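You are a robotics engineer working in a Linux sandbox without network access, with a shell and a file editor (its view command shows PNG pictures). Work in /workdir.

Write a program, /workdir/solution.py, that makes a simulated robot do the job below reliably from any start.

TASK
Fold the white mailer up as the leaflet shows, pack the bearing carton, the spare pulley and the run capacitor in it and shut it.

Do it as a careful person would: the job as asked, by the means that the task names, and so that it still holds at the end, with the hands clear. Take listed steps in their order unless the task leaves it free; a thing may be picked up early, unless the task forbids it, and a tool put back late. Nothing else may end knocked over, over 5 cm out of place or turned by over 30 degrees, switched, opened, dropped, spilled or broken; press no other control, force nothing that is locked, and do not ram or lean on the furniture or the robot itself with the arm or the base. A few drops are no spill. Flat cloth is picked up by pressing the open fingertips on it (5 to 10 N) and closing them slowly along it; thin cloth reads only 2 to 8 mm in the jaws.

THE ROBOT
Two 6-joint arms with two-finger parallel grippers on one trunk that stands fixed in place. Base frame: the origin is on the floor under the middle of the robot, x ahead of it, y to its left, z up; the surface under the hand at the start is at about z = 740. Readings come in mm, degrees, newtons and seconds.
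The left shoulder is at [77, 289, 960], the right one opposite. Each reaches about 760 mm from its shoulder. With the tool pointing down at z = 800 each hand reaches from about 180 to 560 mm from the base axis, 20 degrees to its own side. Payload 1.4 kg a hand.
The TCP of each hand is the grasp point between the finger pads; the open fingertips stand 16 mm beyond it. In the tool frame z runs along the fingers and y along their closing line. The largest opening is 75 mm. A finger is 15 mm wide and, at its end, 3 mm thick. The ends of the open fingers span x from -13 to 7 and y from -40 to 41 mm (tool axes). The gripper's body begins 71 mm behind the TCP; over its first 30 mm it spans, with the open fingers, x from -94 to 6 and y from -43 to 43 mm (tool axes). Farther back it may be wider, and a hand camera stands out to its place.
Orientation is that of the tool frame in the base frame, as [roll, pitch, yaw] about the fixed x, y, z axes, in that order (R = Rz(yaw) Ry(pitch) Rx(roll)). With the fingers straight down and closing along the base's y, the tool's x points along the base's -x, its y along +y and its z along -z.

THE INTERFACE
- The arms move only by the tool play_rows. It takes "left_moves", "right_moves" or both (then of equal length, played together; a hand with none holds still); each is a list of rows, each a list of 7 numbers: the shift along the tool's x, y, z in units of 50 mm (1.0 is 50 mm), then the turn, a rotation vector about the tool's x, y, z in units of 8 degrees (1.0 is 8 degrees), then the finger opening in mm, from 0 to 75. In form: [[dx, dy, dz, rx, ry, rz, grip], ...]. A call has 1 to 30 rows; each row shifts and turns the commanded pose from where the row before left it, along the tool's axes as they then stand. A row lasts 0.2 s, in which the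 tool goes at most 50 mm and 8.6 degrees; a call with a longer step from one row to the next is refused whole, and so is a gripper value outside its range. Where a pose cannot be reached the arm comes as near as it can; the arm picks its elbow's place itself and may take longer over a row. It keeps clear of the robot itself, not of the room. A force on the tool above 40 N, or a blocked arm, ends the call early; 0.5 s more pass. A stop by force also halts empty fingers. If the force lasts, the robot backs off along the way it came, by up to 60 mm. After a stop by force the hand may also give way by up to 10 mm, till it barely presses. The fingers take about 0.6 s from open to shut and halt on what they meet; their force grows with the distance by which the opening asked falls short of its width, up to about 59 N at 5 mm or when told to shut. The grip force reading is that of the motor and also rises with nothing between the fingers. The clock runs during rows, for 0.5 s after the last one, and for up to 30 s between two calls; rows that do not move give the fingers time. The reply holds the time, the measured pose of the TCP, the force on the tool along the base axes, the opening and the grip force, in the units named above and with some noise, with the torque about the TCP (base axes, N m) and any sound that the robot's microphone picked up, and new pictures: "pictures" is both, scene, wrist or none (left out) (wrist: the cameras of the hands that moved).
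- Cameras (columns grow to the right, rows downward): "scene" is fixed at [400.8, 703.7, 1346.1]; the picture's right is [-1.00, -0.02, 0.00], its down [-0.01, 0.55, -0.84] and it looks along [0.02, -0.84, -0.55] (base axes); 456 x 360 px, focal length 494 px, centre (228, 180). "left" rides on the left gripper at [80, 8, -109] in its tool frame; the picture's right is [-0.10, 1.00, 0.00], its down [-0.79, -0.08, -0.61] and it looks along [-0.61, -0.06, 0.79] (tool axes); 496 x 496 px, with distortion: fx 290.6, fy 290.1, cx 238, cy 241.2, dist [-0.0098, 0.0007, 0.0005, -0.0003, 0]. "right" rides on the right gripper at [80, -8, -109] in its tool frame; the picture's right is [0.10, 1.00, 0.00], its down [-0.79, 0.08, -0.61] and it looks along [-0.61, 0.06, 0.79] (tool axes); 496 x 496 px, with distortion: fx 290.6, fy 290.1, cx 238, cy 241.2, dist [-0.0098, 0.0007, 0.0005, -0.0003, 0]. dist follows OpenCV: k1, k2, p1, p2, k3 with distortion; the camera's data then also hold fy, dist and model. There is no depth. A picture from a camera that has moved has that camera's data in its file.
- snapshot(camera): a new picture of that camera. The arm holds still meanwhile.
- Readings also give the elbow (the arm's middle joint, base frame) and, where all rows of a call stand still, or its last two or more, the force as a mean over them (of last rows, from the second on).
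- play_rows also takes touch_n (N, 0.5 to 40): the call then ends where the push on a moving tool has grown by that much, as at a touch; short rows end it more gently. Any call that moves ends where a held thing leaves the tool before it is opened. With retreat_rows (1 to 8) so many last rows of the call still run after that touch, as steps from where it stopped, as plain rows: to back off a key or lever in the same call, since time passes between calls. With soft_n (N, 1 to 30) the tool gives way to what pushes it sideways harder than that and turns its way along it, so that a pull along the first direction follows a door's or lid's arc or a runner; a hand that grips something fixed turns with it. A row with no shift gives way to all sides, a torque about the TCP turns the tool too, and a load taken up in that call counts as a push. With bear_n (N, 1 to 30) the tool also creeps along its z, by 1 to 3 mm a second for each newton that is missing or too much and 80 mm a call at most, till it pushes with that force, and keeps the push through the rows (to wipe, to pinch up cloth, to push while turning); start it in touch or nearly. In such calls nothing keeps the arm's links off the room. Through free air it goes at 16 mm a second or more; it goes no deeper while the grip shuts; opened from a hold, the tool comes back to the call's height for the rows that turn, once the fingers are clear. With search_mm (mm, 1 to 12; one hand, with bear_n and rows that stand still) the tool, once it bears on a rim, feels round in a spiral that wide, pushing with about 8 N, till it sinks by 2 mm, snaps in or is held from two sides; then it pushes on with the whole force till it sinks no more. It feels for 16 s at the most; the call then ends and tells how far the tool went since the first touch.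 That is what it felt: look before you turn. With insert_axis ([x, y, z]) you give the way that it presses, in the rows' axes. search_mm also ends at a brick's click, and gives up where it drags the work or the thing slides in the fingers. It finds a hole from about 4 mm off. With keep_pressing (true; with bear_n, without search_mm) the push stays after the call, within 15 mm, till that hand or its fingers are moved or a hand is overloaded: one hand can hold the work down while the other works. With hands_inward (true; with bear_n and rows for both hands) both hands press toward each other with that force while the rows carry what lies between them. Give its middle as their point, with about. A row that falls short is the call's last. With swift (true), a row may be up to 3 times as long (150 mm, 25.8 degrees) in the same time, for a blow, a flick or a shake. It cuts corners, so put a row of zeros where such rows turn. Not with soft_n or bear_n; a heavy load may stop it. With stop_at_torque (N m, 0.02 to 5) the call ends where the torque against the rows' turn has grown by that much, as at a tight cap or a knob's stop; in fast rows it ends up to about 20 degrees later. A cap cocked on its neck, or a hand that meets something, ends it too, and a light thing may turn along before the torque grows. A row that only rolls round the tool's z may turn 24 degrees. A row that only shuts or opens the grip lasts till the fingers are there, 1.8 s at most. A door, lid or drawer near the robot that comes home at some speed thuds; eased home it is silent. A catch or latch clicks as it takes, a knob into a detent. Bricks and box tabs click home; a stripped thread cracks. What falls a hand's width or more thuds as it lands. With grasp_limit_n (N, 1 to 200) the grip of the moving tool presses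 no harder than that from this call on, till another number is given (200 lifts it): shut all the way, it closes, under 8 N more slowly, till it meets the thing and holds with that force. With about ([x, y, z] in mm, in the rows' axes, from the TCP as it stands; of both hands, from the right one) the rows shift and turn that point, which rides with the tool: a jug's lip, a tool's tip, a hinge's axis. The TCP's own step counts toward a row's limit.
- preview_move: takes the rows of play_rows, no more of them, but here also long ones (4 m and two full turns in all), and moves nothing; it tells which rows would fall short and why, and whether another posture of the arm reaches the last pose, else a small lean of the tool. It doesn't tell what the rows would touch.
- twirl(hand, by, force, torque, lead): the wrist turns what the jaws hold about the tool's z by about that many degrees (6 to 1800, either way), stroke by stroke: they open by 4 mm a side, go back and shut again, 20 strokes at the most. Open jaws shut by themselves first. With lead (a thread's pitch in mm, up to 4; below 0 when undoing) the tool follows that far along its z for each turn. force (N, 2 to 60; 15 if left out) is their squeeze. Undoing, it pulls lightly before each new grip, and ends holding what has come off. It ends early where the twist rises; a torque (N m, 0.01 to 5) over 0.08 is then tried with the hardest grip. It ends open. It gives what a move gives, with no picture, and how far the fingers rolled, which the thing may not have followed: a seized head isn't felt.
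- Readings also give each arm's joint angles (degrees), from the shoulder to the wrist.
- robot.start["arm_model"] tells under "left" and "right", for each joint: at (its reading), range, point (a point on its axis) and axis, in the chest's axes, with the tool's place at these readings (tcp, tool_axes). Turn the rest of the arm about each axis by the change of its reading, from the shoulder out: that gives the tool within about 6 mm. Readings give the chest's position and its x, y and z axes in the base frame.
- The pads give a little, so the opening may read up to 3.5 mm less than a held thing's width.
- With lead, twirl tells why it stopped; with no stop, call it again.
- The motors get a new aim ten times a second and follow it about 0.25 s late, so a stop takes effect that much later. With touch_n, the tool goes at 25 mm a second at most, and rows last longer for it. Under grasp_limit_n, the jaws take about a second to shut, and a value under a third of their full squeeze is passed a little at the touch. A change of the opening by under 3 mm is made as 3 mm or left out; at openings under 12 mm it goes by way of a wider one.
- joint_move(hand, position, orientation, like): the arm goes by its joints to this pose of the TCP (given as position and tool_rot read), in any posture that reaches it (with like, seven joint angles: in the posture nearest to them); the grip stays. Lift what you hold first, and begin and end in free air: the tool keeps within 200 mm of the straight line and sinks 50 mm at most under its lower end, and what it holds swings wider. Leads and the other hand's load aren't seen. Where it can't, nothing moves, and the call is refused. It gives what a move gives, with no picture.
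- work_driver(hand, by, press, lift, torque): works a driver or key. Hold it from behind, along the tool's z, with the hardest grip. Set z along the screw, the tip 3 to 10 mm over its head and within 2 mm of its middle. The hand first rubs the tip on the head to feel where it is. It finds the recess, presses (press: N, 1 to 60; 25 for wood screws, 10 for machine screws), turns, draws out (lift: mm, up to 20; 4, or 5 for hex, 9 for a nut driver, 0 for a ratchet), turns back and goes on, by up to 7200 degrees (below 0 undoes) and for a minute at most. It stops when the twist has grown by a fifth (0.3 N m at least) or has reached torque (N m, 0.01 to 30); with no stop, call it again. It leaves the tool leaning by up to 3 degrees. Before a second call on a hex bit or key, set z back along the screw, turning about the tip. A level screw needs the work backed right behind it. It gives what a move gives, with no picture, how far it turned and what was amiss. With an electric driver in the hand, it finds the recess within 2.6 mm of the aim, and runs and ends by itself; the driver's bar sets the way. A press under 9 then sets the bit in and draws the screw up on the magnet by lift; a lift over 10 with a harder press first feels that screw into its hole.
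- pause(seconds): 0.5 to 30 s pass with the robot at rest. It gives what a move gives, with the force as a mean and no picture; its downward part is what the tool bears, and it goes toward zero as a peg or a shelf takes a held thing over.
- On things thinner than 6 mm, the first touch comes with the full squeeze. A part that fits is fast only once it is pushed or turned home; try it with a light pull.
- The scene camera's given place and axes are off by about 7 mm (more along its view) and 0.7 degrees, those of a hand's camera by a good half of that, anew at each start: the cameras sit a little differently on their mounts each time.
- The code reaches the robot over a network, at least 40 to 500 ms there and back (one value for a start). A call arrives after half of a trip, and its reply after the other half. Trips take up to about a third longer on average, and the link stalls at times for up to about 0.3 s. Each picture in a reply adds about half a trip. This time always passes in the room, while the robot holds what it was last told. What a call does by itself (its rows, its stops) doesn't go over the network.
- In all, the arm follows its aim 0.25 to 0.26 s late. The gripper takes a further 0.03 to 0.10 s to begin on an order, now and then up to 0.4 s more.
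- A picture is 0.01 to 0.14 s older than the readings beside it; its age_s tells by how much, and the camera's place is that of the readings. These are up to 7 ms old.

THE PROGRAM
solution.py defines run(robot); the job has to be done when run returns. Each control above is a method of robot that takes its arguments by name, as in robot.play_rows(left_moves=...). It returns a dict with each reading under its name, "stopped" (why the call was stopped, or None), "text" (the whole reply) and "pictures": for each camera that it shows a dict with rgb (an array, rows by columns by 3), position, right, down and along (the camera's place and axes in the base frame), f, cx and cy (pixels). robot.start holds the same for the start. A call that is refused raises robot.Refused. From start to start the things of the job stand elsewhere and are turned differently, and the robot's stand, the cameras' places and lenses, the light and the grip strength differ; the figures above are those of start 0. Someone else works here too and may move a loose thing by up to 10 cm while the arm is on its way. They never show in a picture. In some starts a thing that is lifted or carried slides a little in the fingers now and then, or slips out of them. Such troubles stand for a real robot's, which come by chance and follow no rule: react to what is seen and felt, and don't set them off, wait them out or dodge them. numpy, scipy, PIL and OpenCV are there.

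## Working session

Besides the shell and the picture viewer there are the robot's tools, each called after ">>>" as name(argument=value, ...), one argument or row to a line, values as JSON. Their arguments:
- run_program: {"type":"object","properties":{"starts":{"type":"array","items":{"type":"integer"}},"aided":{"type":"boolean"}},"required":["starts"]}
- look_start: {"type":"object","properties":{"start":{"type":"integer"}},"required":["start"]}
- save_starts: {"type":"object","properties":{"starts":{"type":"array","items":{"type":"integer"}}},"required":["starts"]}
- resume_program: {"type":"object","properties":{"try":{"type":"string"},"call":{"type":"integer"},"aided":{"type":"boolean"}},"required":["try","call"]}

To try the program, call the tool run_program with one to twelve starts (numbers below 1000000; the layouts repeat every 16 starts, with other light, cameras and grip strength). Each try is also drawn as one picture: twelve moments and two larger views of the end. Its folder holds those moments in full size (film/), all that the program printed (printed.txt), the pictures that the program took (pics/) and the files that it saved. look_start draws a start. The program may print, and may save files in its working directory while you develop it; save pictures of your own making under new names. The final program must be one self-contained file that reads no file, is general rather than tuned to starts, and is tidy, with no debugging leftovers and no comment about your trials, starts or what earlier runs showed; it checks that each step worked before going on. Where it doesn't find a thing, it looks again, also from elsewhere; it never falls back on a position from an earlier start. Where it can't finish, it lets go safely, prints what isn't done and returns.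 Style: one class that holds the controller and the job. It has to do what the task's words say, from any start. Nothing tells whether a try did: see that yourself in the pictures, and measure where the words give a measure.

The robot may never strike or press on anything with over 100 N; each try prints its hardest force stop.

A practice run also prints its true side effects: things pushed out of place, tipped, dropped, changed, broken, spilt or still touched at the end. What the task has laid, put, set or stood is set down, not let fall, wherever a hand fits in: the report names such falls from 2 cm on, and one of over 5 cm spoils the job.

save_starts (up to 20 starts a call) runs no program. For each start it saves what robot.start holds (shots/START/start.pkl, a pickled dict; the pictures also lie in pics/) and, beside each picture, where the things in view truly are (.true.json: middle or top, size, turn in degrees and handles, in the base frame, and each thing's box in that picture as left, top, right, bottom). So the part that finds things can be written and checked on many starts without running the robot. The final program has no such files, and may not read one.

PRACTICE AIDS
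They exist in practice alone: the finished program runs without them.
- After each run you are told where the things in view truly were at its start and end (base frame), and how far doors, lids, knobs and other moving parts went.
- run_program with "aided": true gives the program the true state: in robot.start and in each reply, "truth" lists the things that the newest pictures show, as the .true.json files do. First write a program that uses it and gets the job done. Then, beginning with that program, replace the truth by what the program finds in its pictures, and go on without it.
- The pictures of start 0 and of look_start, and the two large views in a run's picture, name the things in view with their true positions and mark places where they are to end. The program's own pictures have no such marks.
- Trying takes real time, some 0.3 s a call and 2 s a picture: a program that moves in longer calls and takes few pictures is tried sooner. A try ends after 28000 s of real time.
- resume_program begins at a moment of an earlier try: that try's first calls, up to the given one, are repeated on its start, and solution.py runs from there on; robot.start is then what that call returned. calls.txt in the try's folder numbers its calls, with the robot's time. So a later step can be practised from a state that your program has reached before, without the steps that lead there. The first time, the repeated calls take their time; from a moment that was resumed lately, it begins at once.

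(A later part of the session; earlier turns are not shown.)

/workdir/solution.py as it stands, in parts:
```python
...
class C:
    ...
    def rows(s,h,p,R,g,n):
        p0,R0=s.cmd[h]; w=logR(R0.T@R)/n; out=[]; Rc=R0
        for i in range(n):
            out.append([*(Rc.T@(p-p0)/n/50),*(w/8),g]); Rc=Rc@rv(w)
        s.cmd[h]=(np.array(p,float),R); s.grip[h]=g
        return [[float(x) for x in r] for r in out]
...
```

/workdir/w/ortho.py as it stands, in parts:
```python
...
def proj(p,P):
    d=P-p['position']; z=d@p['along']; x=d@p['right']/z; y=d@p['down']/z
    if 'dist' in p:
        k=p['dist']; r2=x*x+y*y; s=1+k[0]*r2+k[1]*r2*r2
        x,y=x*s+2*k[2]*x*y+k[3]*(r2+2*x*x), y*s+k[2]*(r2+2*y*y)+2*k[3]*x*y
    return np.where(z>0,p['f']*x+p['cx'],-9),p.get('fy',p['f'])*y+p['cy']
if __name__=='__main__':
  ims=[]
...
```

```bash
cd /workdir; cat > w/kin.py <<'E'
import numpy as np, cv2, pickle, time
from scipy.spatial.transform import Rotation as Rot
np.set_printoptions(precision=1,suppress=True,linewidth=200)
def rpy(a): return Rot.from_euler('xyz',a,degrees=True).as_matrix()
def rv(v): return cv2.Rodrigues(np.radians(np.asarray(v,float)))[0]
def logR(R): return Rot.from_matrix(R).as_rotvec(degrees=True)
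def Rx(a): c,s=np.cos(np.radians(a)),np.sin(np.radians(a)); return np.array([[1,0,0],[0,c,-s],[0,s,c]])
def Ry(a): c,s=np.cos(np.radians(a)),np.sin(np.radians(a)); return np.array([[c,0,s],[0,1,0],[-s,0,c]])
def Rz(a): c,s=np.cos(np.radians(a)),np.sin(np.radians(a)); return np.array([[c,-s,0],[s,c,0],[0,0,1]])
DOWN=np.diag([-1.,1,-1]); R0=np.array([[0,0,1.],[0,1,0],[-1,0,0]])
SG={'left':1,'right':-1}
LO=np.array([-148,-88,-75,-88,-88,-118.]); HI=np.array([148,118,85,88,88,118.])
def ori(yaw=0,pitch=0,side=0,roll=0):
    return Rz(yaw)@Ry(-pitch)@Rx(side)@DOWN@Rz(roll)
def qread(h,a):
    s=SG[h]; return np.array([-s*a[0],a[1],a[3]-90,a[4],s*(a[5]-90),-s*a[6]])
def fk(h,q,allp=False):
    R=Rz(q[0]); S=np.array([60,300*SG[h],960.])+R@[20,0,0]
    R=R@Ry(q[1]); E=S+R@[0,0,264]
    R=R@Ry(q[2]); F=E+R@[245,0,60]
    R=R@Ry(q[3]); W=F+R@[74,0,0]
    R=R@Rz(q[4])@Rx(q[5])@R0; p=W+R@[44,0,166.3]
    return (p,R,S,E,F,W) if allp else (p,R)
def ik(h,p,R):
    W=p-R@[44,0,166.3]-np.array([60,300*SG[h],960.])
    yaw=np.degrees(np.arctan2(W[1],W[0])); M=Rz(-yaw)@R@R0.T
    b=np.degrees(np.arcsin(np.clip(M[1,0],-1,1))); ph=np.arctan2(-M[2,0],M[0,0])
    if ph<-np.pi/2: ph+=2*np.pi
    g=np.degrees(np.arctan2(-M[1,2],M[1,1]))
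    r=np.hypot(W[0],W[1])-20-74*np.cos(ph); z=W[2]+74*np.sin(ph); d=np.hypot(r,z); L=252.24
    c=(d*d-264**2-L*L)/(2*264*L); e=np.arccos(np.clip(c,-1,1))
    q2=np.degrees(np.arctan2(r,z)-np.arctan2(L*np.sin(e),264+L*np.cos(e))); q3=np.degrees(e)-76.24
    q=np.array([yaw,q2,q3,np.degrees(ph)-q2-q3,b,g])
    return q,min(np.min(q-LO),np.min(HI-q),(514-d)/2)
E
cat > w/ctl.py <<'E'
class C:
    def __init__(s,robot):
        s.r=robot; s.last=robot.start; s.cmd={}; s.grip={}; s.n=0; s.log=[]; s.verbose=True
        for h in ('left','right'):
            s.cmd[h]=s.meas(h); s.grip[h]=float(min(75,max(0,s.last[h+'_finger_gap'])))
    def meas(s,h): return np.array(s.last[h+'_position'],float),rpy(s.last[h+'_tool_rot'])
    def q(s,h): return qread(h,s.last[h+'_joint angles'])
    def play(s,opt={},**paths):
        n=max(len(v) for v in paths.values()); rows={}
        for h,path in paths.items():
            path=list(path)+[path[-1]]*(n-len(path)); out=[]; p0,R0=s.cmd[h]
            for p,R,g in path:
                if ik(h,p,R)[1]<0: print('UNREACHABLE',h,p,ik(h,p,R))
                out.append([float(x) for x in (*(R0.T@(p-p0)/50),*(logR(R0.T@R)/8),g)]); p0,R0=p,R
            rows[h+'_moves']=out; s.cmd[h]=(p0,R0); s.grip[h]=g
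        for i in range(0,n,30):
            s.last=s.r.play_rows(**{k:v[i:i+30] for k,v in rows.items()},**opt); s.n+=1
            if s.last['stopped']: print('STOP',s.last['stopped']); break
        extra=[l for l in s.last['text'].split('\n') if not l.startswith(('left_','right_','time','chest','left joints','right joints'))]
        if extra: print('TXT',extra)
        if s.verbose:
          for h in paths:
            p,R=s.meas(h); print(s.n,h,'cmd',s.cmd[h][0],'err',p-s.cmd[h][0],logR(R@s.cmd[h][1].T),'F',np.array(s.last[h+'_ft_force']),'g',s.last[h+'_finger_gap'])
        return s.last
    def line(s,h,p,R=None,g=None,step=30,astep=7,frm=None):
        p0,R0=frm[:2] if frm else s.cmd[h]; p=np.array(p,float); R=R0 if R is None else R; g=(frm[2] if frm else s.grip[h]) if g is None else g
        w=logR(R0.T@R); n=int(max(1,np.ceil(np.linalg.norm(p-p0)/step),np.ceil(np.linalg.norm(w)/astep)))
        return [(p0+(p-p0)*t,R0@rv(w*t),g) for t in np.arange(1,n+1)/n]
    def jline(s,h,p,R,g=None):
        q0=ik(h,*s.cmd[h])[0]; q1=ik(h,np.array(p,float),R)[0]; g=s.grip[h] if g is None else g
        for n in range(1,200):
            P=[fk(h,q0+(q1-q0)*t) for t in np.arange(n+1)/n]
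            if all(np.linalg.norm(a[0]-b[0])<40 and np.linalg.norm(logR(a[1].T@b[1]))<8 for a,b in zip(P,P[1:])): break
        return [(*x,g) for x in P[1:]]
    def go(s,h,p,R=None,g=None,step=30,hold=0,**opt):
        P=s.line(h,p,R,g,step); return s.play(opt,**{h:P+P[-1:]*hold})
    def jgo(s,h,p,R,g=None,**opt): return s.play(opt,**{h:s.jline(h,p,R,g)})
    def snap(s,cam,name=None):
        r=s.r.snapshot(camera=cam); s.n+=1
        s.log.append(dict(cam=cam,pic=r['pictures'][cam],read={k:v for k,v in s.last.items() if k not in('pictures','truth')},truth=r.get('truth'),name=name))
        return r
    def save(s): pickle.dump(s.log,open('log.pkl','wb'))
def things(t):
    if isinstance(t,dict): t=t.get('things',t)
    return {x['name'].replace('white mailer ',''):x for x in t}
E
cat > w/e2.py <<'E'
def run(robot):
    c=C(robot); c.verbose=False
    print(type(robot.start['truth']))
    T=things(robot.start['truth']); m=T['white mailer']; ctr=np.array(m['centre'])
    rng=np.random.default_rng(1)
    park={'left':([250,400,950],ori(0)),'right':([250,-400,950],ori(0))}
    for h in ('right','left'):
        c.jgo(h,*park[h])
    for h in ('right','left'):
        k=0
        while k<16:
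            R=ori(rng.uniform(-120,120),rng.uniform(-35,30),rng.uniform(-35,35))
            tgt=ctr+np.r_[rng.uniform(-70,70,2),0]
            d=R@np.array([-0.45,0,0.89]); cam=tgt-d*rng.uniform(220,330); p=cam-R@[80,0,-109]
            q,mg=ik(h,p,R)
            if mg<4 or p[2]<815 or cam[0]<190 or p[0]<190: continue
            if min(x[0][2] for x in c.jline(h,p,R))<800: continue
            c.jgo(h,p,R); c.snap(h); k+=1
            print(h,q,c.q(h)-q,fk(h,c.q(h))[0]-c.meas(h)[0])
        c.jgo(h,*park[h])
    c.save()
E
cat w/kin.py w/ctl.py w/e2.py > solution.py
```

```text
(no output)
```

>>> run_program(
  starts=[4,0],
  aided=true,
)

```text
start 4: the program ran to its end; ended at 91 s after 68 calls; force stops 1, the hardest at 47 N; side effects: none; picture: runs/003_start4/film.png
truly, at the start (base frame, mm): white mailer middle [317.0, 68.0, 741.0], turned -61.0 degrees; bearing carton middle [414.0, 365.0, 749.0], turned -73.0 degrees; white mailer inside top [320.0, 70.0, 743.0], turned -61.0 degrees; spare pulley middle [397.0, 460.0, 749.0], turned -124.0 degrees; run capacitor middle [531.0, 350.0, 750.0], turned 167.0 degrees; white mailer front wall middle [238.0, 23.0, 741.0], turned to 0.0 degrees (shut 90.0, open 0.0); white mailer right front ear middle [296.0, -77.0, 741.0], turned to -0.0 degrees (shut 90.0, open 0.0); white mailer right outer wall middle [378.0, -41.0, 741.0], turned to -0.0 degrees (shut 90.0, open 0.0); white mailer right wall top middle [395.0, -72.0, 741.0], turned to 0.0 degrees (shut 90.0, open 0.0); white mailer left front ear middle [182.0, 125.0, 741.0], turned to -0.0 degrees (shut 90.0, open 0.0); white mailer back wall middle [396.0, 112.0, 741.0], turned to -0.0 degrees (shut 90.0, open 0.0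); white mailer left outer wall middle [255.0, 176.0, 741.0], turned to -0.0 degrees (shut 90.0, open 0.0); white mailer left inner wall middle [221.0, 237.0, 741.0], turned to 0.0 degrees (shut 90.0, open 0.0); white mailer right inner wall middle [412.0, -101.0, 741.0], turned to 0.0 degrees (shut 90.0, open 0.0); white mailer right back ear middle [452.0, 10.0, 741.0], turned to 0.0 degrees (shut 90.0, open 0.0); white mailer left back ear middle [337.0, 213.0, 741.0], turned to 0.0 degrees (shut 90.0, open 0.0)
truly, at the end (base frame, mm): white mailer middle [317.0, 68.0, 741.0], turned -61.0 degrees; bearing carton middle [414.0, 365.0, 749.0], turned -73.0 degrees; white mailer inside top [320.0, 70.0, 743.0], turned -61.0 degrees; run capacitor middle [531.0, 350.0, 750.0], turned 167.0 degrees; white mailer left inner wall middle [221.0, 237.0, 741.0], turned to 0.0 degrees (shut 90.0, open 0.0); white mailer left wall top middle [238.0, 207.0, 741.0], turned to 0.0 degrees (shut 90.0, open 0.0); white mailer left back ear middle [337.0, 213.0, 741.0], turned to 0.0 degrees (shut 90.0, open 0.0); white mailer left outer wall middle [255.0, 176.0, 741.0], turned to -0.0 degrees (shut 90.0, open 0.0); white mailer left lid wing middle [422.0, 248.0, 741.0], turned to 0.0 degrees (shut 90.0, open 0.0); white mailer left front ear middle [182.0, 125.0, 741.0], turned to -0.0 degrees (shut 90.0, open 0.0); white mailer back wall middle [396.0, 112.0, 741.0], turned to -0.0 degrees (shut 90.0, open 0.0); white mailer lid middle [473.0, 156.0, 741.0], turned to -0.0 degrees (shut 90.0, open 0.0); white mailer tuck flap middle [547.0, 198.0, 741.0], turned to -0.0 degrees (shut 90.0, open 0.0); leaflet middle [684.0, 57.0, 883.0], turned -89.0 degrees; white mailer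 front wall middle [238.0, 23.0, 741.0], turned to 0.0 degrees (shut 90.0, open 0.0)
truly, parts that move: white mailer front wall turns from 90 (shut) to 0 (open) degrees: 0 at the start, 0 to 0 on the way, 0 at the end; white mailer right front ear turns from 90 (shut) to 0 (open) degrees: -0 at the start, -0 to -0 on the way, -0 at the end; white mailer right outer wall turns from 90 (shut) to 0 (open) degrees: -0 at the start, -0 to -0 on the way, -0 at the end; white mailer right wall top turns from 90 (shut) to 0 (open) degrees: 0 at the start, 0 to 0 on the way, 0 at the end; white mailer left front ear turns from 90 (shut) to 0 (open) degrees: -0 at the start, -0 to -0 on the way, -0 at the end; white mailer back wall turns from 90 (shut) to 0 (open) degrees: -0 at the start, -0 to -0 on the way, -0 at the end; white mailer left outer wall turns from 90 (shut) to 0 (open) degrees: -0 at the start, -0 to -0 on the way, -0 at the end; white mailer left inner wall turns from 90 (shut) to 0 (open) degrees: 0 at the start, 0 to 0 on the way, 0 at the end
 48.    8.3 109.5] [ -17.8    7.    -9.7  -58.6   47.5 -127.6] [-0.3  0.2  0.2]
TXT ['right hand out of reach, approached as far as the arm can: row 7 (row 7: the arm is stretched; short by 17.0 mm and 2.0 degrees)', 'stops so far: 1, the hardest at 47 N']
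TXT ['stops so far: 1, the hardest at 47 N']
left [-28.   20.1  21.9  42.5   0.2 -79.8] [ 0.1  0.2 -0.1  0.1 -0.1  0.2] [-0.3  0.4 -0.5]
TXT ['stops so far: 1, the hardest at 47 N']
left [-19.3  42.1  -5.1  64.5 -32.   69.3] [-0.2 -0.2 -0.  -0.2  0.5 -0.3] [0.1 0.2 0.3]
TXT ['stops so far: 1, the hardest at 47 N']
left [  3.    5.5  40.7  41.7 -31.8  57.4] [-0.4  0.4 -0.3  0.   0.2 -0.2] [-0.1  0.1 -0.1]
TXT ['stops so far: 1, the hardest at 47 N']
left [-42.9  18.6  30.2  30.7  16.5  28.6] [ 0.2 -0.3  0.7 -0.5 -0.2  0.2] [ 0.   0.1 -0.1]
TXT ['stops so far: 1, the hardest at 47 N']
left [-51.1  36.8  -6.3  77.5   9.7 -19.7] [ 0.2 -0.4  0.4 -0.1  0.1  0.3] [ 0.  -0.1 -0.2]
TXT ['stops so far: 1, the hardest at 47 N']
left [-47.4  22.4  12.3  59.5   6.6  39.4] [-0.2  0.2 -0.   0.   0.3 -0.2] [-0.  -0.1 -0.3]
TXT ['stops so far: 1, the hardest at 47 N']
left [-27.5  13.3  35.2  30.5 -10.7  -6.8] [-0.1  0.5 -0.2  0.1  0.1  0.2] [-0.   0.1 -0.3]
TXT ['stops so far: 1, the hardest at 47 N']
left [-27.4  28.1  14.4  46.8 -23.   52.1] [ 0.  -0.4  0.6 -0.6  0.3 -0.1] [0.2 0.2 0.1]
TXT ['stops so far: 1, the hardest at 47 N']
left [-38.6  44.9 -16.1  81.1  -4.3 -91.4] [ 0.  -0.1  0.2 -0.1 -0.1  0.2] [-0.1 -0.2 -0.2]
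TXT ['stops so far: 1, the hardest at 47 N']
left [ -19.7   49.3   -8.1   76.1  -27.1 -102.4] [-0.  -0.3 -0.1  0.2  0.3  0.2] [ 0.2 -0.4  0.2]
TXT ['stops so far: 1, the hardest at 47 N']
left [ -33.8   27.1   11.6   59.4  -16.7 -108.2] [ 0.2  0.5 -0.4 -0.1 -0.3  0.3] [ 0.2 -0.5  0.4]
TXT ['stops so far: 1, the hardest at 47 N']
left [-67.   20.9  27.9  29.5  22.2  30.9] [ 0.1  0.3 -0.1  0.1 -0.3 -0.1] [ 0.2 -0.5  0.3]
TXT ['stops so far: 1, the hardest at 47 N']
left [-40.4   5.9  25.6  54.    0.1  27. ] [ 0.2  0.5  0.3 -0.4  0.5  0.4] [-0.2  0.4 -0.3]
TXT ['stops so far: 1, the hardest at 47 N']
left [-20.8  10.   42.6  18.3 -16.8  -5.5] [-0.1 -0.1 -0.1 -0.   0.3  0.1] [ 0.2  0.3 -0. ]
TXT ['stops so far: 1, the hardest at 47 N']
left [-35.7  31.9  -4.5  72.7  -3.2  52.4] [ 0.1 -0.3  0.4 -0.5 -0.2  0. ] [ 0.5 -0.5  0.6]
TXT ['stops so far: 1, the hardest at 47 N']
left [-49.8   4.   33.4  34.2   9.9  15.2] [ 0.1  0.2  0.2 -0.1  0.   0. ] [-0.4  0.1 -0. ]
TXT ['stops so far: 1, the hardest at 47 N']

start 0: the program ran to its end; ended at 106 s after 68 calls; force stops 0; side effects: none; picture: runs/003_start0/film.png
truly, at the start (base frame, mm): white mailer middle [374.0, -138.0, 741.0], turned -129.0 degrees; bearing carton middle [509.0, 118.0, 749.0], turned 107.0 degrees; white mailer inside top [377.0, -140.0, 743.0], turned -129.0 degrees; spare pulley middle [564.0, -58.0, 749.0], turned -30.0 degrees; run capacitor middle [620.0, 89.0, 750.0], turned -49.0 degrees; white mailer right outer wall middle [296.0, -235.0, 741.0], turned to -0.0 degrees (shut 90.0, open 0.0); white mailer back wall middle [445.0, -195.0, 741.0], turned to -0.0 degrees (shut 90.0, open 0.0); white mailer left front ear middle [378.0, 9.0, 741.0], turned to -0.0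 degrees (shut 90.0, open 0.0); white mailer right back ear middle [371.0, -284.0, 741.0], turned to 0.0 degrees (shut 90.0, open 0.0); white mailer right wall top middle [274.0, -262.0, 741.0], turned to 0.0 degrees (shut 90.0, open 0.0); white mailer front wall middle [304.0, -81.0, 741.0], turned to 0.0 degrees (shut 90.0, open 0.0); white mailer right front ear middle [232.0, -172.0, 741.0], turned to -0.0 degrees (shut 90.0, open 0.0); white mailer right inner wall middle [252.0, -289.0, 741.0], turned to 0.0 degrees (shut 90.0, open 0.0); white mailer left outer wall middle [453.0, -40.0, 741.0], turned to -0.0 degrees (shut 90.0, open 0.0); white mailer lid middle [514.0, -250.0, 741.0], turned to -0.0 degrees (shut 90.0, open 0.0); white mailer right lid wing middle [448.0, -333.0, 741.0], turned to 0.0 degrees (shut 90.0, open 0.0)
truly, at the end (base frame, mm): white mailer middle [374.0, -138.0, 741.0], turned -129.0 degrees; bearing carton middle [509.0, 118.0, 749.0], turned 107.0 degrees; white mailer inside top [377.0, -140.0, 743.0], turned -129.0 degrees; spare pulley middle [564.0, -58.0, 749.0], turned -30.0 degrees; run capacitor middle [620.0, 89.0, 750.0], turned -49.0 degrees; white mailer right inner wall middle [252.0, -289.0, 741.0], turned to 0.0 degrees (shut 90.0, open 0.0); white mailer right wall top middle [274.0, -262.0, 741.0], turned to 0.0 degrees (shut 90.0, open 0.0); white mailer right back ear middle [371.0, -284.0, 741.0], turned to 0.0 degrees (shut 90.0, open 0.0); white mailer right outer wall middle [296.0, -235.0, 741.0], turned to -0.0 degrees (shut 90.0, open 0.0); white mailer right lid wing middle [448.0, -333.0, 741.0], turned to 0.0 degrees (shut 90.0, open 0.0); white mailer right front ear middle [232.0, -172.0,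 741.0], turned to -0.0 degrees (shut 90.0, open 0.0); leaflet middle [582.0, -463.0, 883.0], turned -134.0 degrees; white mailer back wall middle [445.0, -195.0, 741.0], turned to -0.0 degrees (shut 90.0, open 0.0); white mailer lid middle [514.0, -250.0, 741.0], turned to -0.0 degrees (shut 90.0, open 0.0); white mailer front wall middle [304.0, -81.0, 741.0], turned to 0.0 degrees (shut 90.0, open 0.0); white mailer tuck flap middle [580.0, -304.0, 741.0], turned to -0.0 degrees (shut 90.0, open 0.0)
truly, parts that move: white mailer right outer wall turns from 90 (shut) to 0 (open) degrees: -0 at the start, -0 to -0 on the way, -0 at the end; white mailer back wall turns from 90 (shut) to 0 (open) degrees: -0 at the start, -0 to -0 on the way, -0 at the end; white mailer left front ear turns from 90 (shut) to 0 (open) degrees: -0 at the start, -0 to -0 on the way, -0 at the end; white mailer right back ear turns from 90 (shut) to 0 (open) degrees: 0 at the start, 0 to 0 on the way, 0 at the end; white mailer right wall top turns from 90 (shut) to 0 (open) degrees: 0 at the start, 0 to 0 on the way, 0 at the end; white mailer front wall turns from 90 (shut) to 0 (open) degrees: 0 at the start, 0 to 0 on the way, 0 at the end; white mailer right front ear turns from 90 (shut) to 0 (open) degrees: -0 at the start, -0 to -0 on the way, -0 at the end; white mailer right inner wall turns from 90 (shut) to 0 (open) degrees: 0 at the start, 0 to 0 on the way, 0 at the end
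0.3  0.  -0.3  0.3  0.   0.2] [ 0.1 -0.2 -0.1]
right [10.  11.5 46.4  6.8 29.4 97.5] [-0.2  0.3 -0.3  0.4 -0.1 -0.4] [0.1 0.2 0.2]
right [ 6.5 41.3  1.6 55.4 35.  61.2] [ 0.2 -0.1  0.   0.2 -0.1  0.1] [-0.3  0.4  0.2]
right [20.9  5.3 40.8 22.3 -5.8 86.9] [ 0.   0.3 -0.2 -0.3 -0.1  0. ] [ 0.1 -0.2 -0. ]
right [ 37.1  22.    3.1  74.2  -3.  -57. ] [-0.2 -0.2 -0.   0.1 -0.1  0.2] [ 0.2 -0.2  0.1]
right [ 17.9  21.3  25.5  42.2  25.  -62.5] [ 0.1  0.2 -0.6  0.4 -0.1  0.1] [ 0.2 -0.3 -0.1]
right [ 38.6  37.3  -1.6  76.6 -10.1  -6.8] [-0.1 -0.3  0.3 -0.2 -0.1  0. ] [ 0.2 -0.3  0.4]
right [ 21.3  44.7 -11.8  75.1  13.7 -70.2] [ 0.3 -0.2  0.2  0.2 -0.4  0.3] [0.2 0.1 0.1]
right [ 51.9 -12.6  50.5  42.7 -23.8 -72. ] [-0.1 -0.  -0.1 -0.2  0.4 -0.7] [-0.2 -0.1 -0.3]
right [11.7  0.3 49.4 23.4 18.7 -9. ] [ 0.4 -0.1 -0.3  0.4 -0.4  0.2] [-0.2  0.2  0. ]
right [ 3.7 28.9  8.  66.4 22.9 91.7] [ 0.  -0.  -0.2  0.1 -0.1 -0.3] [ 0.1  0.1 -0.1]
right [ 44.5  25.9  24.9  41.  -29.6  -1.2] [-0.2  0.1 -0.3  0.1  0.1 -0. ] [0.4 0.2 0.2]
left [-51.4  45.3 -12.7  36.3   3.6 -50.1] [-0.  -0.2  0.4 -0.2 -0.2  0. ] [-0.3 -0.3  0.4]
left [-62.5  23.7  27.6   7.2  13.4   8.2] [ 0.   0.4 -0.2  0.1 -0.  -0.3] [-0.2 -0.4  0.1]
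left [-31.   53.2 -23.3  60.6 -33.9  -3.1] [ 0.  -0.4  0.3  0.1  0.4  0.3] [-0.4 -0.1  0.1]
left [-39.6  41.2  -3.   33.4 -31.3  -7.6] [ 0.3  0.3 -0.5  0.3 -0.1  0.1] [ 0.4 -0.   0.5]
left [-37.7  43.5 -15.   46.  -23.3  60.4] [-0.1 -0.4  0.4  0.  -0.3 -0.1] [-0.3 -0.3 -0.3]
left [-52.   54.2 -25.3  39.4 -14.3 -35.8] [ 0.1 -0.3  0.3 -0.  -0.2 -0.1] [-0.   0.3 -0.7]
left [-50.1  14.5  29.6  12.8  -0.3 -80.3] [-0.1  0.3 -0.3  0.1 -0.1 -0. ] [ 0.1 -0.4  0.4]
left [-68.   63.6 -33.1  57.9  39.8  37.3] [ 0.2 -0.6  0.6 -0.4 -0.5 -0.1] [-0.2 -0.1 -0. ]
left [-59.2  57.3 -37.5  68.   19.5 -53.8] [-0.1  0.5  0.   0.   0.1  0.2] [ 0.  -0.2  0. ]
left [-45.7  61.7 -48.6  71.8   1.9 -97.4] [-0.   0.  -0.1  0.2  0.   0.2] [0.2 0.3 0.3]
left [-31.2  23.   19.2  27.  -24.7  19.2] [-0.3  0.2  0.3 -0.   0.1  0.1] [-0.3 -0.1 -0. ]
left [-55.4  64.3 -48.7  67.8  18.4  15.6] [-0.1 -0.4  0.6 -0.1 -0.3  0.2] [-0.  -0.2  0.1]
left [-46.8  47.1 -17.9  46.9  -6.5 -25.8] [-0.1  0.2  0.3 -0.1 -0.1  0. ] [-0.4  0.  -0. ]
left [-52.8  29.2  13.6  25.    6.1 -34.3] [ 0.2  0.2  0.2 -0.5 -0.1  0.2] [-0.1 -0.2  0. ]
left [-54.7  52.2 -43.8  77.3   1.2  12.7] [ 0.1 -1.2  2.2 -1.2 -0.1  0.1] [ 0.1 -0.2  0.4]
left [-43.5  39.5  -1.4  28.   -8.4 -27.1] [-0.   0.7 -0.6  0.4 -0.1  0.4] [-0.4 -0.3 -0.4]
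```

```bash
cd /workdir; grep -n -B1 -A2 STOP runs/003_start4/printed.txt | cut -c1-250; cat > w/o2.py <<'E'
import sys; sys.path.insert(0,'w')
from kin import *; from ortho import proj
from PIL import Image
L=pickle.load(open('runs/003_start0/log.pkl','rb'))
c=np.array([374,-138,742.5]); R=Rz(-129)
xs=np.arange(-260,260,1.1); ys=np.arange(330,-160,-1.1)
P=np.stack(np.broadcast_arrays(xs[None,:],ys[:,None],0.),-1)@R.T+c
ims=[]
for i,l in enumerate(L[:12]):
    u,v=proj(l['pic'],P); im=cv2.remap(l['pic']['rgb'],u.astype('f4'),v.astype('f4'),cv2.INTER_LINEAR)
    f=lambda x,y:(int((x+260)/1.1),int((330-y)/1.1))
    cv2.rectangle(im,f(-93,-59),f(93,59),(255,0,0)); cv2.putText(im,str(i),(5,25),0,0.8,(255,255,0),2)
    ims.append(im)
Image.fromarray(np.vstack([np.hstack(ims[i*4:i*4+4]) for i in range(3)])).save('w/v.png')
E
python3 w/o2.py
```

```text
1-<class 'list'>
2:STOP stopped in row 13 (right hand): the force on the tool passed its limit at 47 N (the readings are from after the stop); the commanded pose is now the measured one
3-TXT ['stops so far: 1, the hardest at 47 N', 'stopped in row 13 (right hand): the force on the tool passed its limit at 47 N (the readings are from after the stop); the commanded pose is now the measured one']
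4-TXT ['stops so far: 1, the hardest at 47 N']
```

View /workdir/w/v.png

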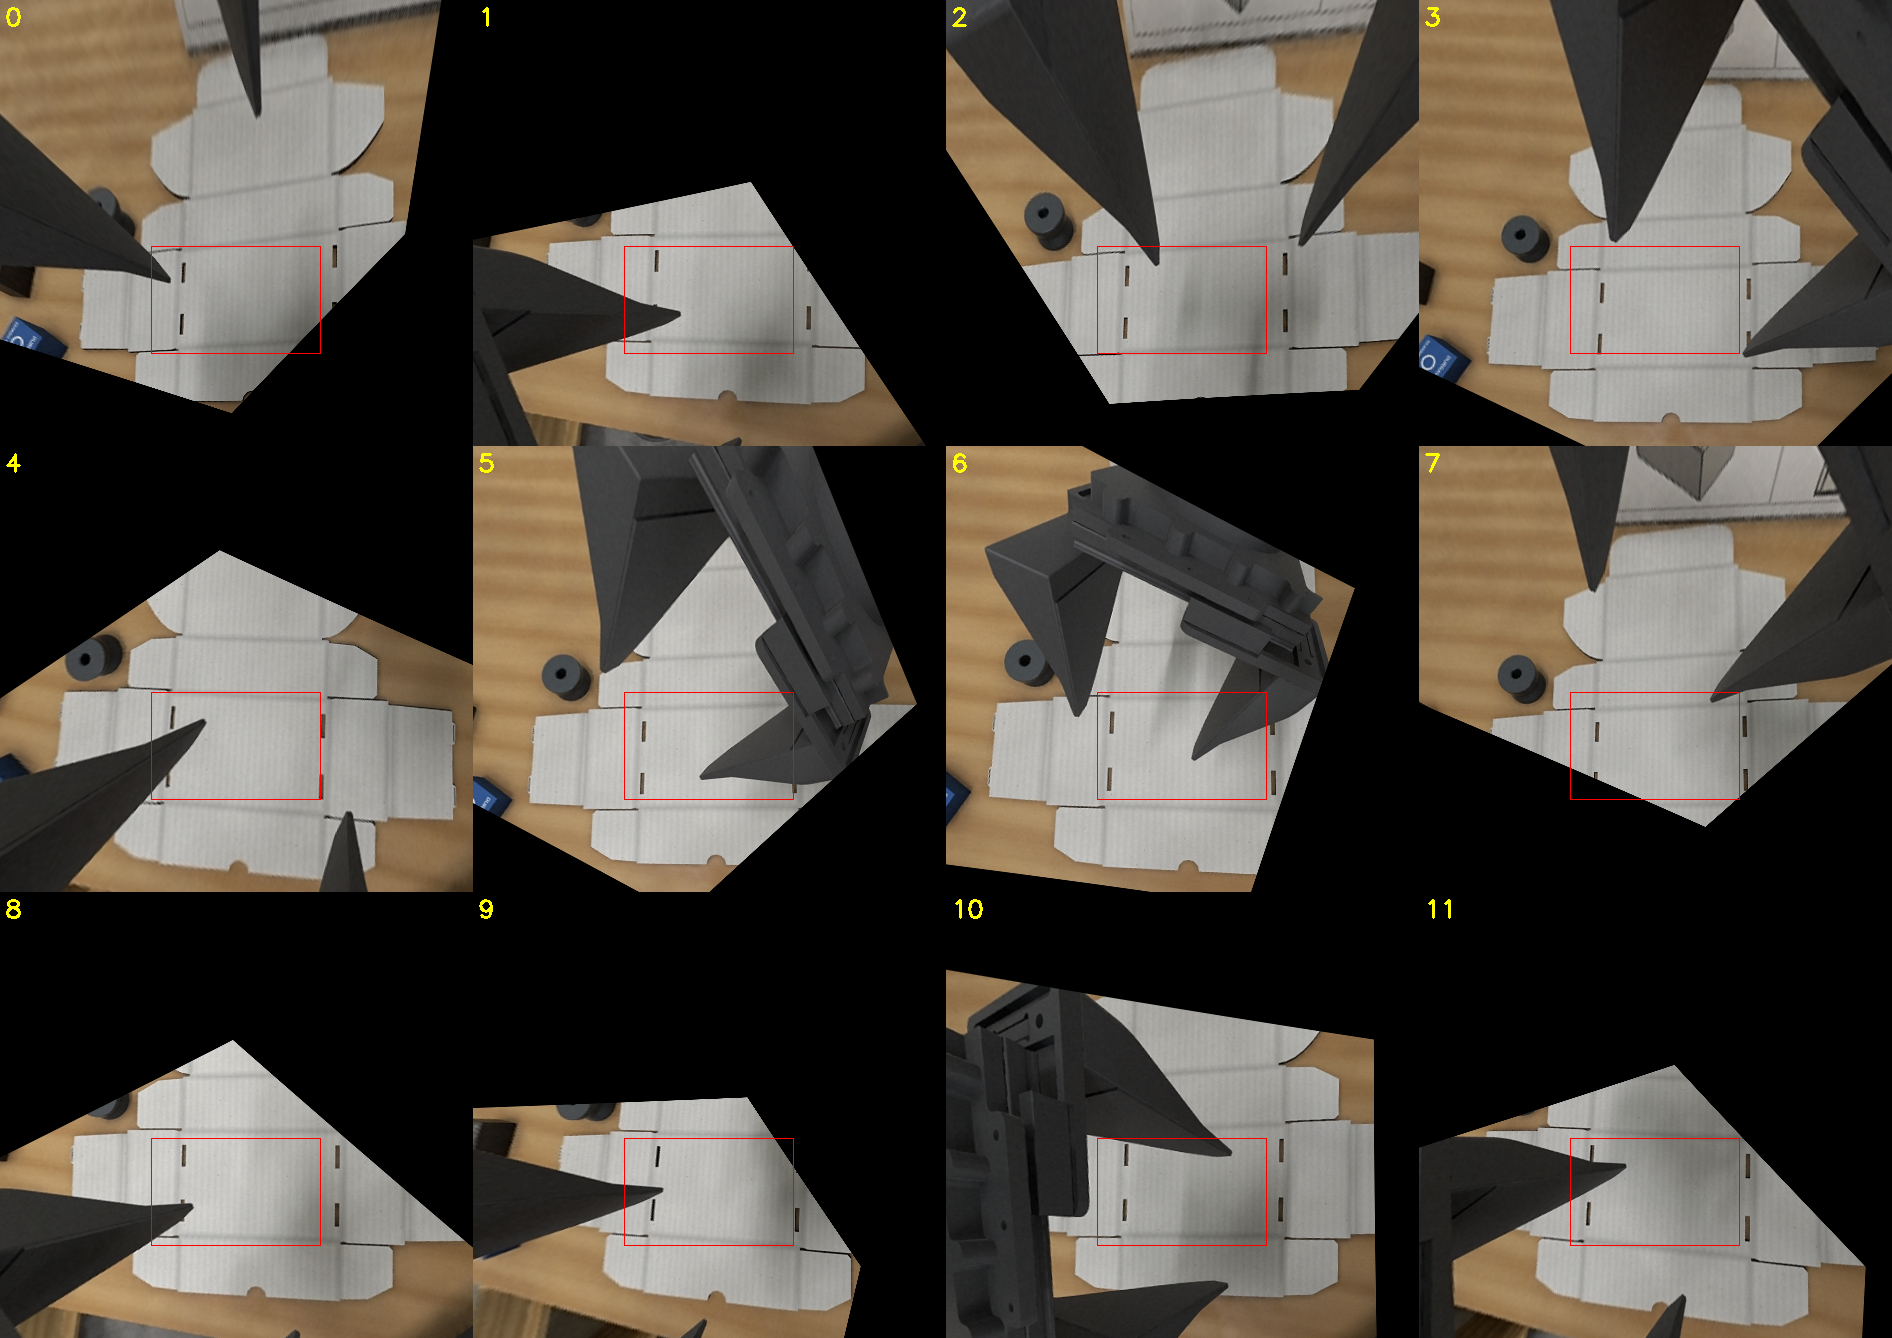

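```bash
cd /workdir; cat > w/fit0.py <<'E'
import sys; sys.path.insert(0,'/workdir/w')
from kin import *
from scipy.ndimage import map_coordinates, gaussian_filter
from PIL import Image
def camR(p): 
    U,_,V=np.linalg.svd(np.c_[p['right'],p['down'],p['along']]); return U@V
def project(p,t,R,P):
    d=(P-t)@R; z=np.maximum(d[...,2],1); x=d[...,0]/z; y=d[...,1]/z
    if 'dist' in p:
        k=p['dist']; r2=np.minimum(x*x+y*y,4); s=1+k[0]*r2+k[1]*r2*r2
        x,y=x*s+2*k[2]*x*y+k[3]*(r2+2*x*x), y*s+k[2]*(r2+2*y*y)+2*k[3]*x*y
    return np.stack([p['f']*x+p['cx'],p.get('fy',p['f'])*y+p['cy']],-1)
HALF=[(10,-121.5),(90,-121.5),(90,-118),(122,-118),(142.5,-106),(142.5,-61),None,(146,-58),(163,-58),(163,-56),(223,-56),(223,56),(163,56),(163,58),(146,58),None,(142.5,61),(142.5,106),(122,118),(100,118),None,(100,128),(118,140),(130,162),(133,185),(133,215),(82,228),(82,237),(78,237),(78,270),(72,281),(62,285),(0,285)]
def samples(half,step=4):
    P=[];N=[]
    for a,b in zip(half,half[1:]):
        if a is None or b is None: continue
        a,b=np.array(a,float),np.array(b,float); l=np.linalg.norm(b-a)
        if l<6: continue
        d=(b-a)/l; n=int(l/step)
        for t in np.linspace(2.5,l-2.5,n):
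            for s in (1,-1): P.append([s*(a+d*t)[0],(a+d*t)[1],0]); N.append([s*d[1],-d[0],0])
    return np.array(P),np.array(N)
def fit(p,t,R,P,N,ranges=(40,25,15,8,4,3,3),prior=1.):
    im=p['rgb'].astype('f4'); B=gaussian_filter(im[...,2],0.7); Rr=gaussian_filter(im[...,0],0.7)
    t0,R0_=t,R
    for rg in ranges:
        uv=project(p,t,R,P); tn=project(p,t,R,P+np.cross([0,0,1],N))-uv; tn/=np.linalg.norm(tn,axis=1)[:,None]+1e-9
        n=np.c_[tn[:,1],-tn[:,0]]; n*=np.sign(np.sum(n*(project(p,t,R,P+N)-uv),1))[:,None]
        s=np.arange(-rg-4,rg+4.01,0.5); Q=uv[:,None]+n[:,None]*s[None,:,None]
        g=lambda I:map_coordinates(I,[Q[...,1],Q[...,0]],order=1,cval=np.nan)
        b=g(B); r=g(Rr)
        gr=(b[:,7:-9]-b[:,9:-7]); bi=b[:,2:-14]; bo=b[:,16:]; ro=r[:,16:]; ri=r[:,2:-14]
        ok=(ro/(bo+1)>1.3*ri/(bi+1))&(bi>1.3*bo)&(ro>0.45*ri)
        sc=np.nan_to_num(np.where(ok,gr,0)); k=sc.argmax(1); i=np.arange(len(P)); k=np.clip(k,1,sc.shape[1]-2)
        a_,b_,c_=[np.nan_to_num(gr[i,k+j]) for j in(-1,0,1)]
        e=s[8:-8][k]+0.5*np.clip((a_-c_)/(2*(a_-2*b_+c_)-1e-6),-1,1); good=sc.max(1)>6
        tgt=uv+n*e[:,None]
        for it in range(5):
            res=lambda x:np.sum((project(p,t+x[:3],rv(x[3:])@R,P[good])-tgt[good])*n[good],1)
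            r0=res(np.zeros(6)); J=np.array([(res(d*1e-3)-r0)/1e-3 for d in np.eye(6)]).T
            w=1/(1+(r0/max(0.5,rg/5))**2); pw=np.r_[[1/10.]*3,[1/4.]*3]**2*prior*rg**2
            x0=np.r_[t-t0,logR(R@R0_.T)]
            x=-np.linalg.solve(J.T@(J*w[:,None])+np.diag(pw),J.T@(w*r0)+pw*x0); t=t+x[:3]; R=rv(x[3:])@R
    return t,R,int((abs(r0)<1).sum()),float(np.median(abs(r0)))
def boxpose(T):
    pv={'back wall':(0,59),'front wall':(0,-59),'lid':(0,122),'back ear':(90,91.2),'front ear':(90,-91.2),'inner wall':(163.1,0),'outer wall':(93.3,0),'wall top':(156.3,0),'lid wing':(82,178)}
    A=[];B=[]
    for n,t in T.items():
        k=n.replace('left ','').replace('right ','')
        if k in pv: A.append(np.array(pv[k])*[-1 if 'left' in n else 1,1]); B.append(t['pivot'][:2])
    A=np.array(A)@[1,1j];B=np.array(B)@[1,1j]; r=np.sum((B-B.mean())*np.conj(A-A.mean())); r/=abs(r); c=B.mean()-r*A.mean()
    return np.array([c.real,c.imag,742.5]),np.degrees(np.angle(r))
def load(run):
    L=pickle.load(open(f'/workdir/runs/{run}/log.pkl','rb')); T={}
    for l in L:
        for x in l['truth']: T[x['name'].replace('white mailer ','')]=x
    return L,T
if __name__=='__main__':
    P,N=samples(HALF); sc=0.3
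    xs=np.arange(0,240,sc); ys=np.arange(300,-135,-sc); G=np.stack(np.broadcast_arrays(xs[None,:],ys[:,None],0.),-1)
    acc=0;wt=1e-9
    for run in ('003_start0','003_start4'):
        L,T=load(run); c,yaw=boxpose(T); Rb=Rz(yaw); print(c,yaw)
        for l in L:
            p=l['pic']; t0=Rb.T@(p['position']-c); R0_=Rb.T@camR(p)
            t,R,n,m=fit(p,t0,R0_,P,N); print(l['cam'][0],n,round(m,2),end='; ')
            if n<50 or m>1: continue
            for s in (1,-1):
                uv=project(p,t,R,G*[s,1,1]).astype('f4'); im=cv2.remap(p['rgb'],uv[...,0],uv[...,1],cv2.INTER_CUBIC).astype('f4')
                bad=(p['rgb'].max(-1)<85).astype('u1'); bad=cv2.dilate(cv2.morphologyEx(bad,cv2.MORPH_OPEN,np.ones((5,5))),np.ones((13,13)))
                w=cv2.remap((1-bad).astype('f4'),uv[...,0],uv[...,1],cv2.INTER_LINEAR)*(200/np.linalg.norm(G*[s,1,1]-t,axis=-1))**6
                acc=acc+im*w[...,None]; wt=wt+w
    im=np.ascontiguousarray(np.clip(acc/wt[...,None],0,255).astype('u1'))
    f=lambda x,y:(int(round(x/sc)),int(round((300-y)/sc)))
    for x in range(0,240,10):
        for y in range(-130,300,10): cv2.circle(im,f(x,y),1 if x%50 or y%50 else 3,(0,0,255),-1)
    for q in HALF:
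        if q: cv2.circle(im,f(*q),2,(255,0,0),-1)
    Image.fromarray(im).save('w/v.png')
E
python3 w/fit0.py
```

```text
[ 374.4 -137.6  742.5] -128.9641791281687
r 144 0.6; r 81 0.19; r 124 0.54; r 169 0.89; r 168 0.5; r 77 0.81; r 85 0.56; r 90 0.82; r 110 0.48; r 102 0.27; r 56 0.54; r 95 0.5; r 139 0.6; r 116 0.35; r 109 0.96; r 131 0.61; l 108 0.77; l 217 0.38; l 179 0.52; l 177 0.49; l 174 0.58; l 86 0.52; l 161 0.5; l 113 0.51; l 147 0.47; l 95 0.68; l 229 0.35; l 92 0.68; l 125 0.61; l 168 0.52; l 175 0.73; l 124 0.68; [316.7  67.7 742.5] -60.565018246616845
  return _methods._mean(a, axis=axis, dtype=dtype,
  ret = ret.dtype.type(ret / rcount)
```

View /workdir/w/v.png

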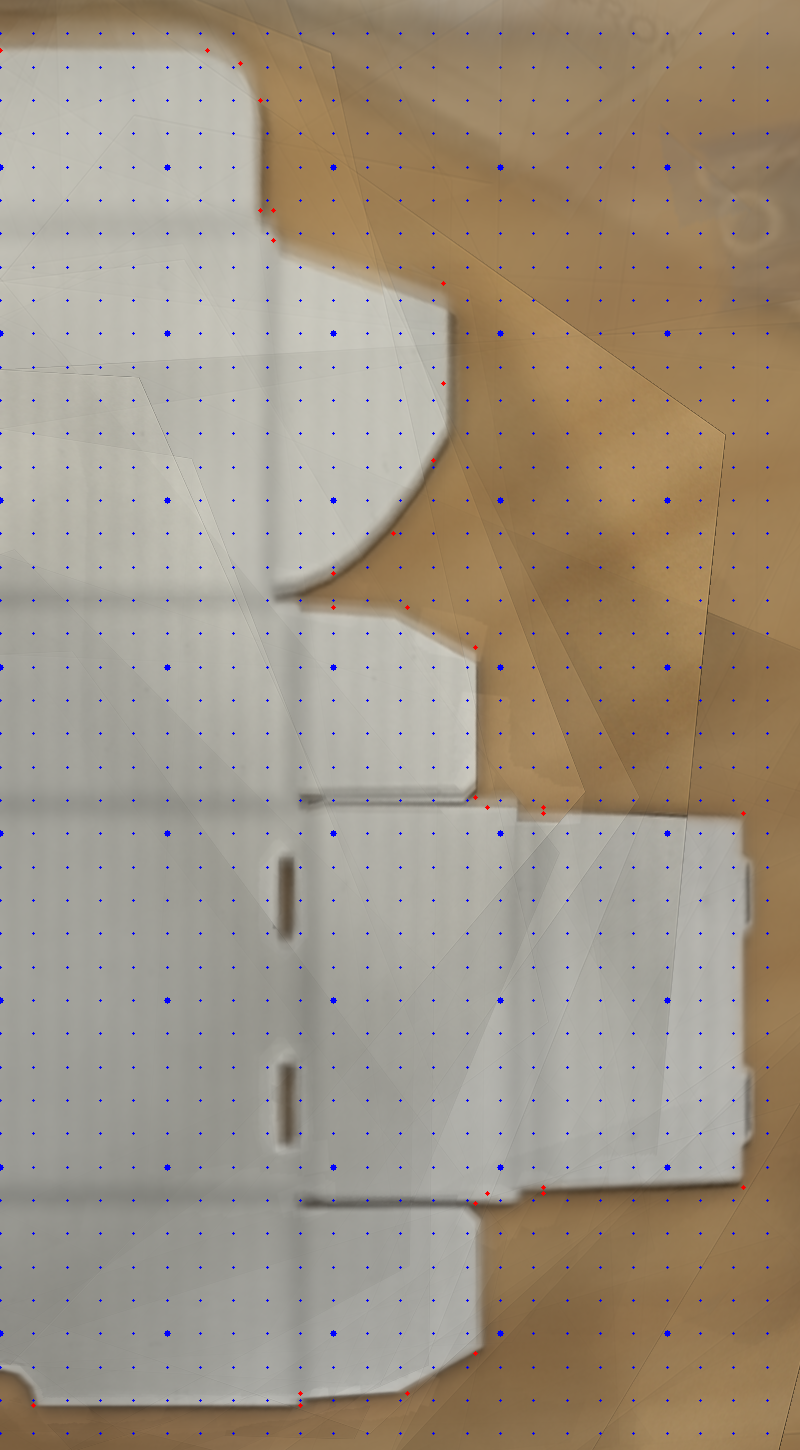

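```bash
cd /workdir; cat > w/fit1.py <<'E'
from fit0 import *
import warnings; warnings.simplefilter('ignore')
HALF=[(11,-122),(88,-122),None,(92,-120.5),(121,-118),(142.8,-106),(142.8,-65),None,(144,-59.5),(155,-59.5),None,(158,-56),(222.5,-55),(222.5,-43),None,(222.5,-19),(222.5,0),None,(222.5,43),(222.5,55),(158,56),None,(155,59.5),(144,59.5),None,(142.8,65),(142.8,106),(121,118),(96,120),None,(98,128),(110,137),(120,148),(128,160),(135,175),(135,212),(84,231),None,(79,240),(79,274),(74,286),(62,292),(0,292)]
CRE=[((0,-59),(85,-59)),((0,59),(85,59)),((0,121.9),(78,121.9)),((0,237),(75,237)),((90,-115),(90,-66)),((90,66),(90,115)),((82,130),(82,228)),((93.3,-14),(93.3,14))]
def csamples():
    P=[];N=[]
    for a,b in CRE:
        a,b=np.array(a,float),np.array(b,float); l=np.linalg.norm(b-a); d=(b-a)/l
        for t in np.linspace(2,l-2,int(l/4)):
            for s in (1,-1): P.append([s*(a+d*t)[0],(a+d*t)[1],0]); N.append([s*d[1],-d[0],0])
    return np.array(P),np.array(N)
def meas(p,t,R,P,N,kind,rg=4):
    im=p['rgb'].astype('f4'); B=gaussian_filter(im[...,2],0.5); Rr=gaussian_filter(im[...,0],0.5)
    s=np.arange(-rg-4,rg+4.01,0.5); Tn=np.cross([0,0,1],N)
    Q=project(p,t,R,P[:,None,None]+N[:,None,None]*s[None,:,None,None]+Tn[:,None,None]*np.arange(-2,2.1,1)[None,None,:,None])
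    g=lambda I:map_coordinates(I,[Q[...,1],Q[...,0]],order=1,cval=np.nan).mean(-1)
    b=g(B); r=g(Rr)
    bi=b[:,2:-14]; bo=b[:,16:]; ro=r[:,16:]; ri=r[:,2:-14]
    if kind=='e':
        gr=(b[:,7:-9]-b[:,9:-7]); ok=(ro/(bo+1)>1.3*ri/(bi+1))&(bi>1.3*bo)&(ro>0.45*ri); th=6
    else:
        gr=(b[:,:-16]+b[:,16:])/2-(b[:,8:-8]+b[:,6:-10]+b[:,10:-6])/3; ok=(b.min(1)>0.8*b.max(1))[:,None]&(b.min(1)>90)[:,None]; th=3
    sc=np.nan_to_num(np.where(ok,gr,0)); k=np.clip(sc.argmax(1),1,sc.shape[1]-2); i=np.arange(len(P))
    a_,b_,c_=[np.nan_to_num(gr[i,k+j]) for j in(-1,0,1)]
    e=s[8:-8][k]+0.5*np.clip((a_-c_)/(2*(a_-2*b_+c_)-1e-6),-1,1)
    return e,sc.max(1)>th
def refine(p,t,R,P,N,PC,NC,wc=1):
    for it in range(3):
        e,g=meas(p,t,R,P,N,'e'); e2,g2=meas(p,t,R,PC,NC,'c')
        A=np.r_[P[g],PC[g2]]; M=np.r_[N[g],NC[g2]]; E=np.r_[e[g],e2[g2]]; W=np.r_[np.ones(g.sum()),wc*np.ones(g2.sum())]
        X=A+M*E[:,None]; D=(X-t)@R
        def res(x):
            d=D@(rv(x[3:])@R).T; o=t+x[:3]; return np.sum((o-d*(o[2]/d[:,2:])-A)*M,1)
        r0=res(np.zeros(6)); J=np.array([(res(d*1e-3)-r0)/1e-3 for d in np.eye(6)]).T
        w=W/(1+(r0/0.7)**2)*(200/np.linalg.norm(A-t,axis=1))**2
        x=-np.linalg.solve(J.T@(J*w[:,None])+1e-4*np.eye(6),J.T@(w*r0)); t=t+x[:3]; R=rv(x[3:])@R
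    return t,R,int((abs(r0)<0.7).sum()),np.median(abs(r0)),e,g,e2,g2
if __name__=='__main__':
    P,N=samples(HALF,3); PC,NC=csamples(); V=[]
    for run in ('003_start0','003_start4'):
        L,T=load(run); c,yaw=boxpose(T); Rb=Rz(yaw)
        for l in L:
            p=l['pic']; t0=Rb.T@(p['position']-c); R0_=Rb.T@camR(p)
            t,R,n,m=fit(p,t0,R0_,P,N)
            if n>=70 and m<1: V.append([p,t,R,run,l])
    for it in range(8):
        a=0;w=1e-3;ms=[];a2=0;w2=1e-3
        for v in V:
            v[1],v[2],n,m,e,g,e2,g2=refine(*v[:3],P,N,PC,NC,2); ms.append(m)
            ww=g*(200/np.linalg.norm(P-v[1],axis=1))**2/(1+(e/1.5)**2); a=a+ww*e; w=w+ww; a2=a2+g2*e2; w2=w2+g2
        d=np.repeat(a.reshape(-1,2).sum(1)/w.reshape(-1,2).sum(1),2); P=P+N*d[:,None]; print(np.mean(ms),abs(d).mean())
    print((a2/w2)[::8])
    pickle.dump((P,N,PC,NC),open('w/outline.pkl','wb'))
    sc=0.3; xs=np.arange(0,240,sc); ys=np.arange(300,-135,-sc); G=np.stack(np.broadcast_arrays(xs[None,:],ys[:,None],0.),-1)
    acc=0;wt=1e-9
    for p,t,R,_,_ in V:
            for s in (1,-1):
                uv=project(p,t,R,G*[s,1,1]).astype('f4'); im=cv2.remap(p['rgb'],uv[...,0],uv[...,1],cv2.INTER_CUBIC).astype('f4')
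                bad=(p['rgb'].max(-1)<85).astype('u1'); bad=cv2.dilate(cv2.morphologyEx(bad,cv2.MORPH_OPEN,np.ones((5,5))),np.ones((13,13)))
                w=cv2.remap((1-bad).astype('f4'),uv[...,0],uv[...,1],cv2.INTER_LINEAR)*(200/np.linalg.norm(G*[s,1,1]-t,axis=-1))**6
                acc=acc+im*w[...,None]; wt=wt+w
    im=np.ascontiguousarray(np.clip(acc/wt[...,None],0,255).astype('u1'))
    f=lambda x,y:(int(round(x/sc)),int(round((300-y)/sc)))
    for x in range(0,240,10):
        for y in range(-130,300,10): cv2.circle(im,f(x,y),1 if x%50 or y%50 else 3,(0,0,255),-1)
    for q in P[::2]: cv2.circle(im,f(*q[:2]),1,(255,0,0),-1)
    Image.fromarray(im).save('w/v.png')
    print(' '.join(f'{x:.1f},{y:.1f}' for x,y,_ in P[::4]))
E
python3 w/fit1.py
```

```text
0.47822837179511657 0.6108657891284316
0.2792131194267199 0.265297739115894
0.22362920847428333 0.1423300504894024
0.2010679383087937 0.0819030951015684
0.1914620073833607 0.05129136264053976
0.1863214338904907 0.03378148297061841
0.18536301117782508 0.023497633848483267
0.18456486702477493 0.01648823505402504
[ 0.2  0.4 -0.2 -0.4 -0.7  0.1  0.   0.4 -0.1 -0.1  0.2  0.   0.1 -0.1  0.2 -0.2  0.   0.1  0.1  0.1  0.3 -0.4 -0.1 -0.7 -0.7 -0.7 -0.5 -0.2 -0.6 -0.7 -0.3  0.1  0.8  1. ]
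13.5,-121.8 19.5,-121.9 25.5,-121.9 31.5,-121.9 37.5,-121.9 43.5,-121.9 49.5,-121.9 55.5,-121.9 61.5,-121.8 67.5,-121.9 73.5,-121.9 79.5,-121.8 85.5,-121.8 97.4,-119.4 103.4,-119.0 109.5,-118.6 115.5,-118.2 122.9,-116.2 127.8,-113.4 132.8,-110.7 137.8,-107.9 144.6,-103.5 145.0,-97.5 144.9,-91.5 145.0,-85.5 145.0,-79.5 145.0,-73.5 144.9,-67.5 149.5,-60.5 160.5,-56.2 166.5,-56.1 172.4,-55.8 178.3,-55.5 184.3,-55.3 190.2,-54.9 196.2,-54.6 202.1,-54.3 208.1,-54.0 214.0,-53.7 220.0,-53.4 224.3,-50.2 224.4,-45.5 224.5,-13.7 224.5,-8.1 224.5,-2.5 224.6,47.8 224.7,52.5 217.0,54.1 211.1,54.4 205.1,54.7 199.2,55.0 193.2,55.3 187.3,55.6 181.3,55.9 175.4,56.1 169.4,56.3 163.5,56.4 152.5,60.9 146.5,60.9 145.2,70.5 145.3,76.5 145.2,82.5 145.3,88.5 145.3,94.5 145.3,100.5 140.7,107.3 135.7,110.1 130.7,112.8 125.8,115.6 118.6,118.8 112.8,119.2 107.1,119.6 101.4,120.0 99.3,130.4 103.5,133.1 107.5,136.2 113.4,141.7 117.9,146.5 122.8,152.9 126.5,158.0 130.8,164.6 133.8,169.6 136.6,177.5 136.6,183.3 136.6,189.1 136.6,195.0 136.6,200.8 136.6,206.6 132.9,213.6 127.4,215.5 122.0,217.6 116.5,219.5 111.0,221.5 105.6,223.5 100.1,225.4 94.6,227.3 89.1,229.2 77.7,242.5 77.8,248.3 77.8,254.1 77.9,259.9 77.9,265.7 77.8,271.5 76.7,278.6 74.9,283.7 69.9,289.7 65.2,292.8 56.5,295.1 50.5,295.2 44.5,295.2 38.5,295.2 32.5,295.2 26.5,295.2 20.5,295.2 14.5,295.2 8.5,295.2 2.5,295.2
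```

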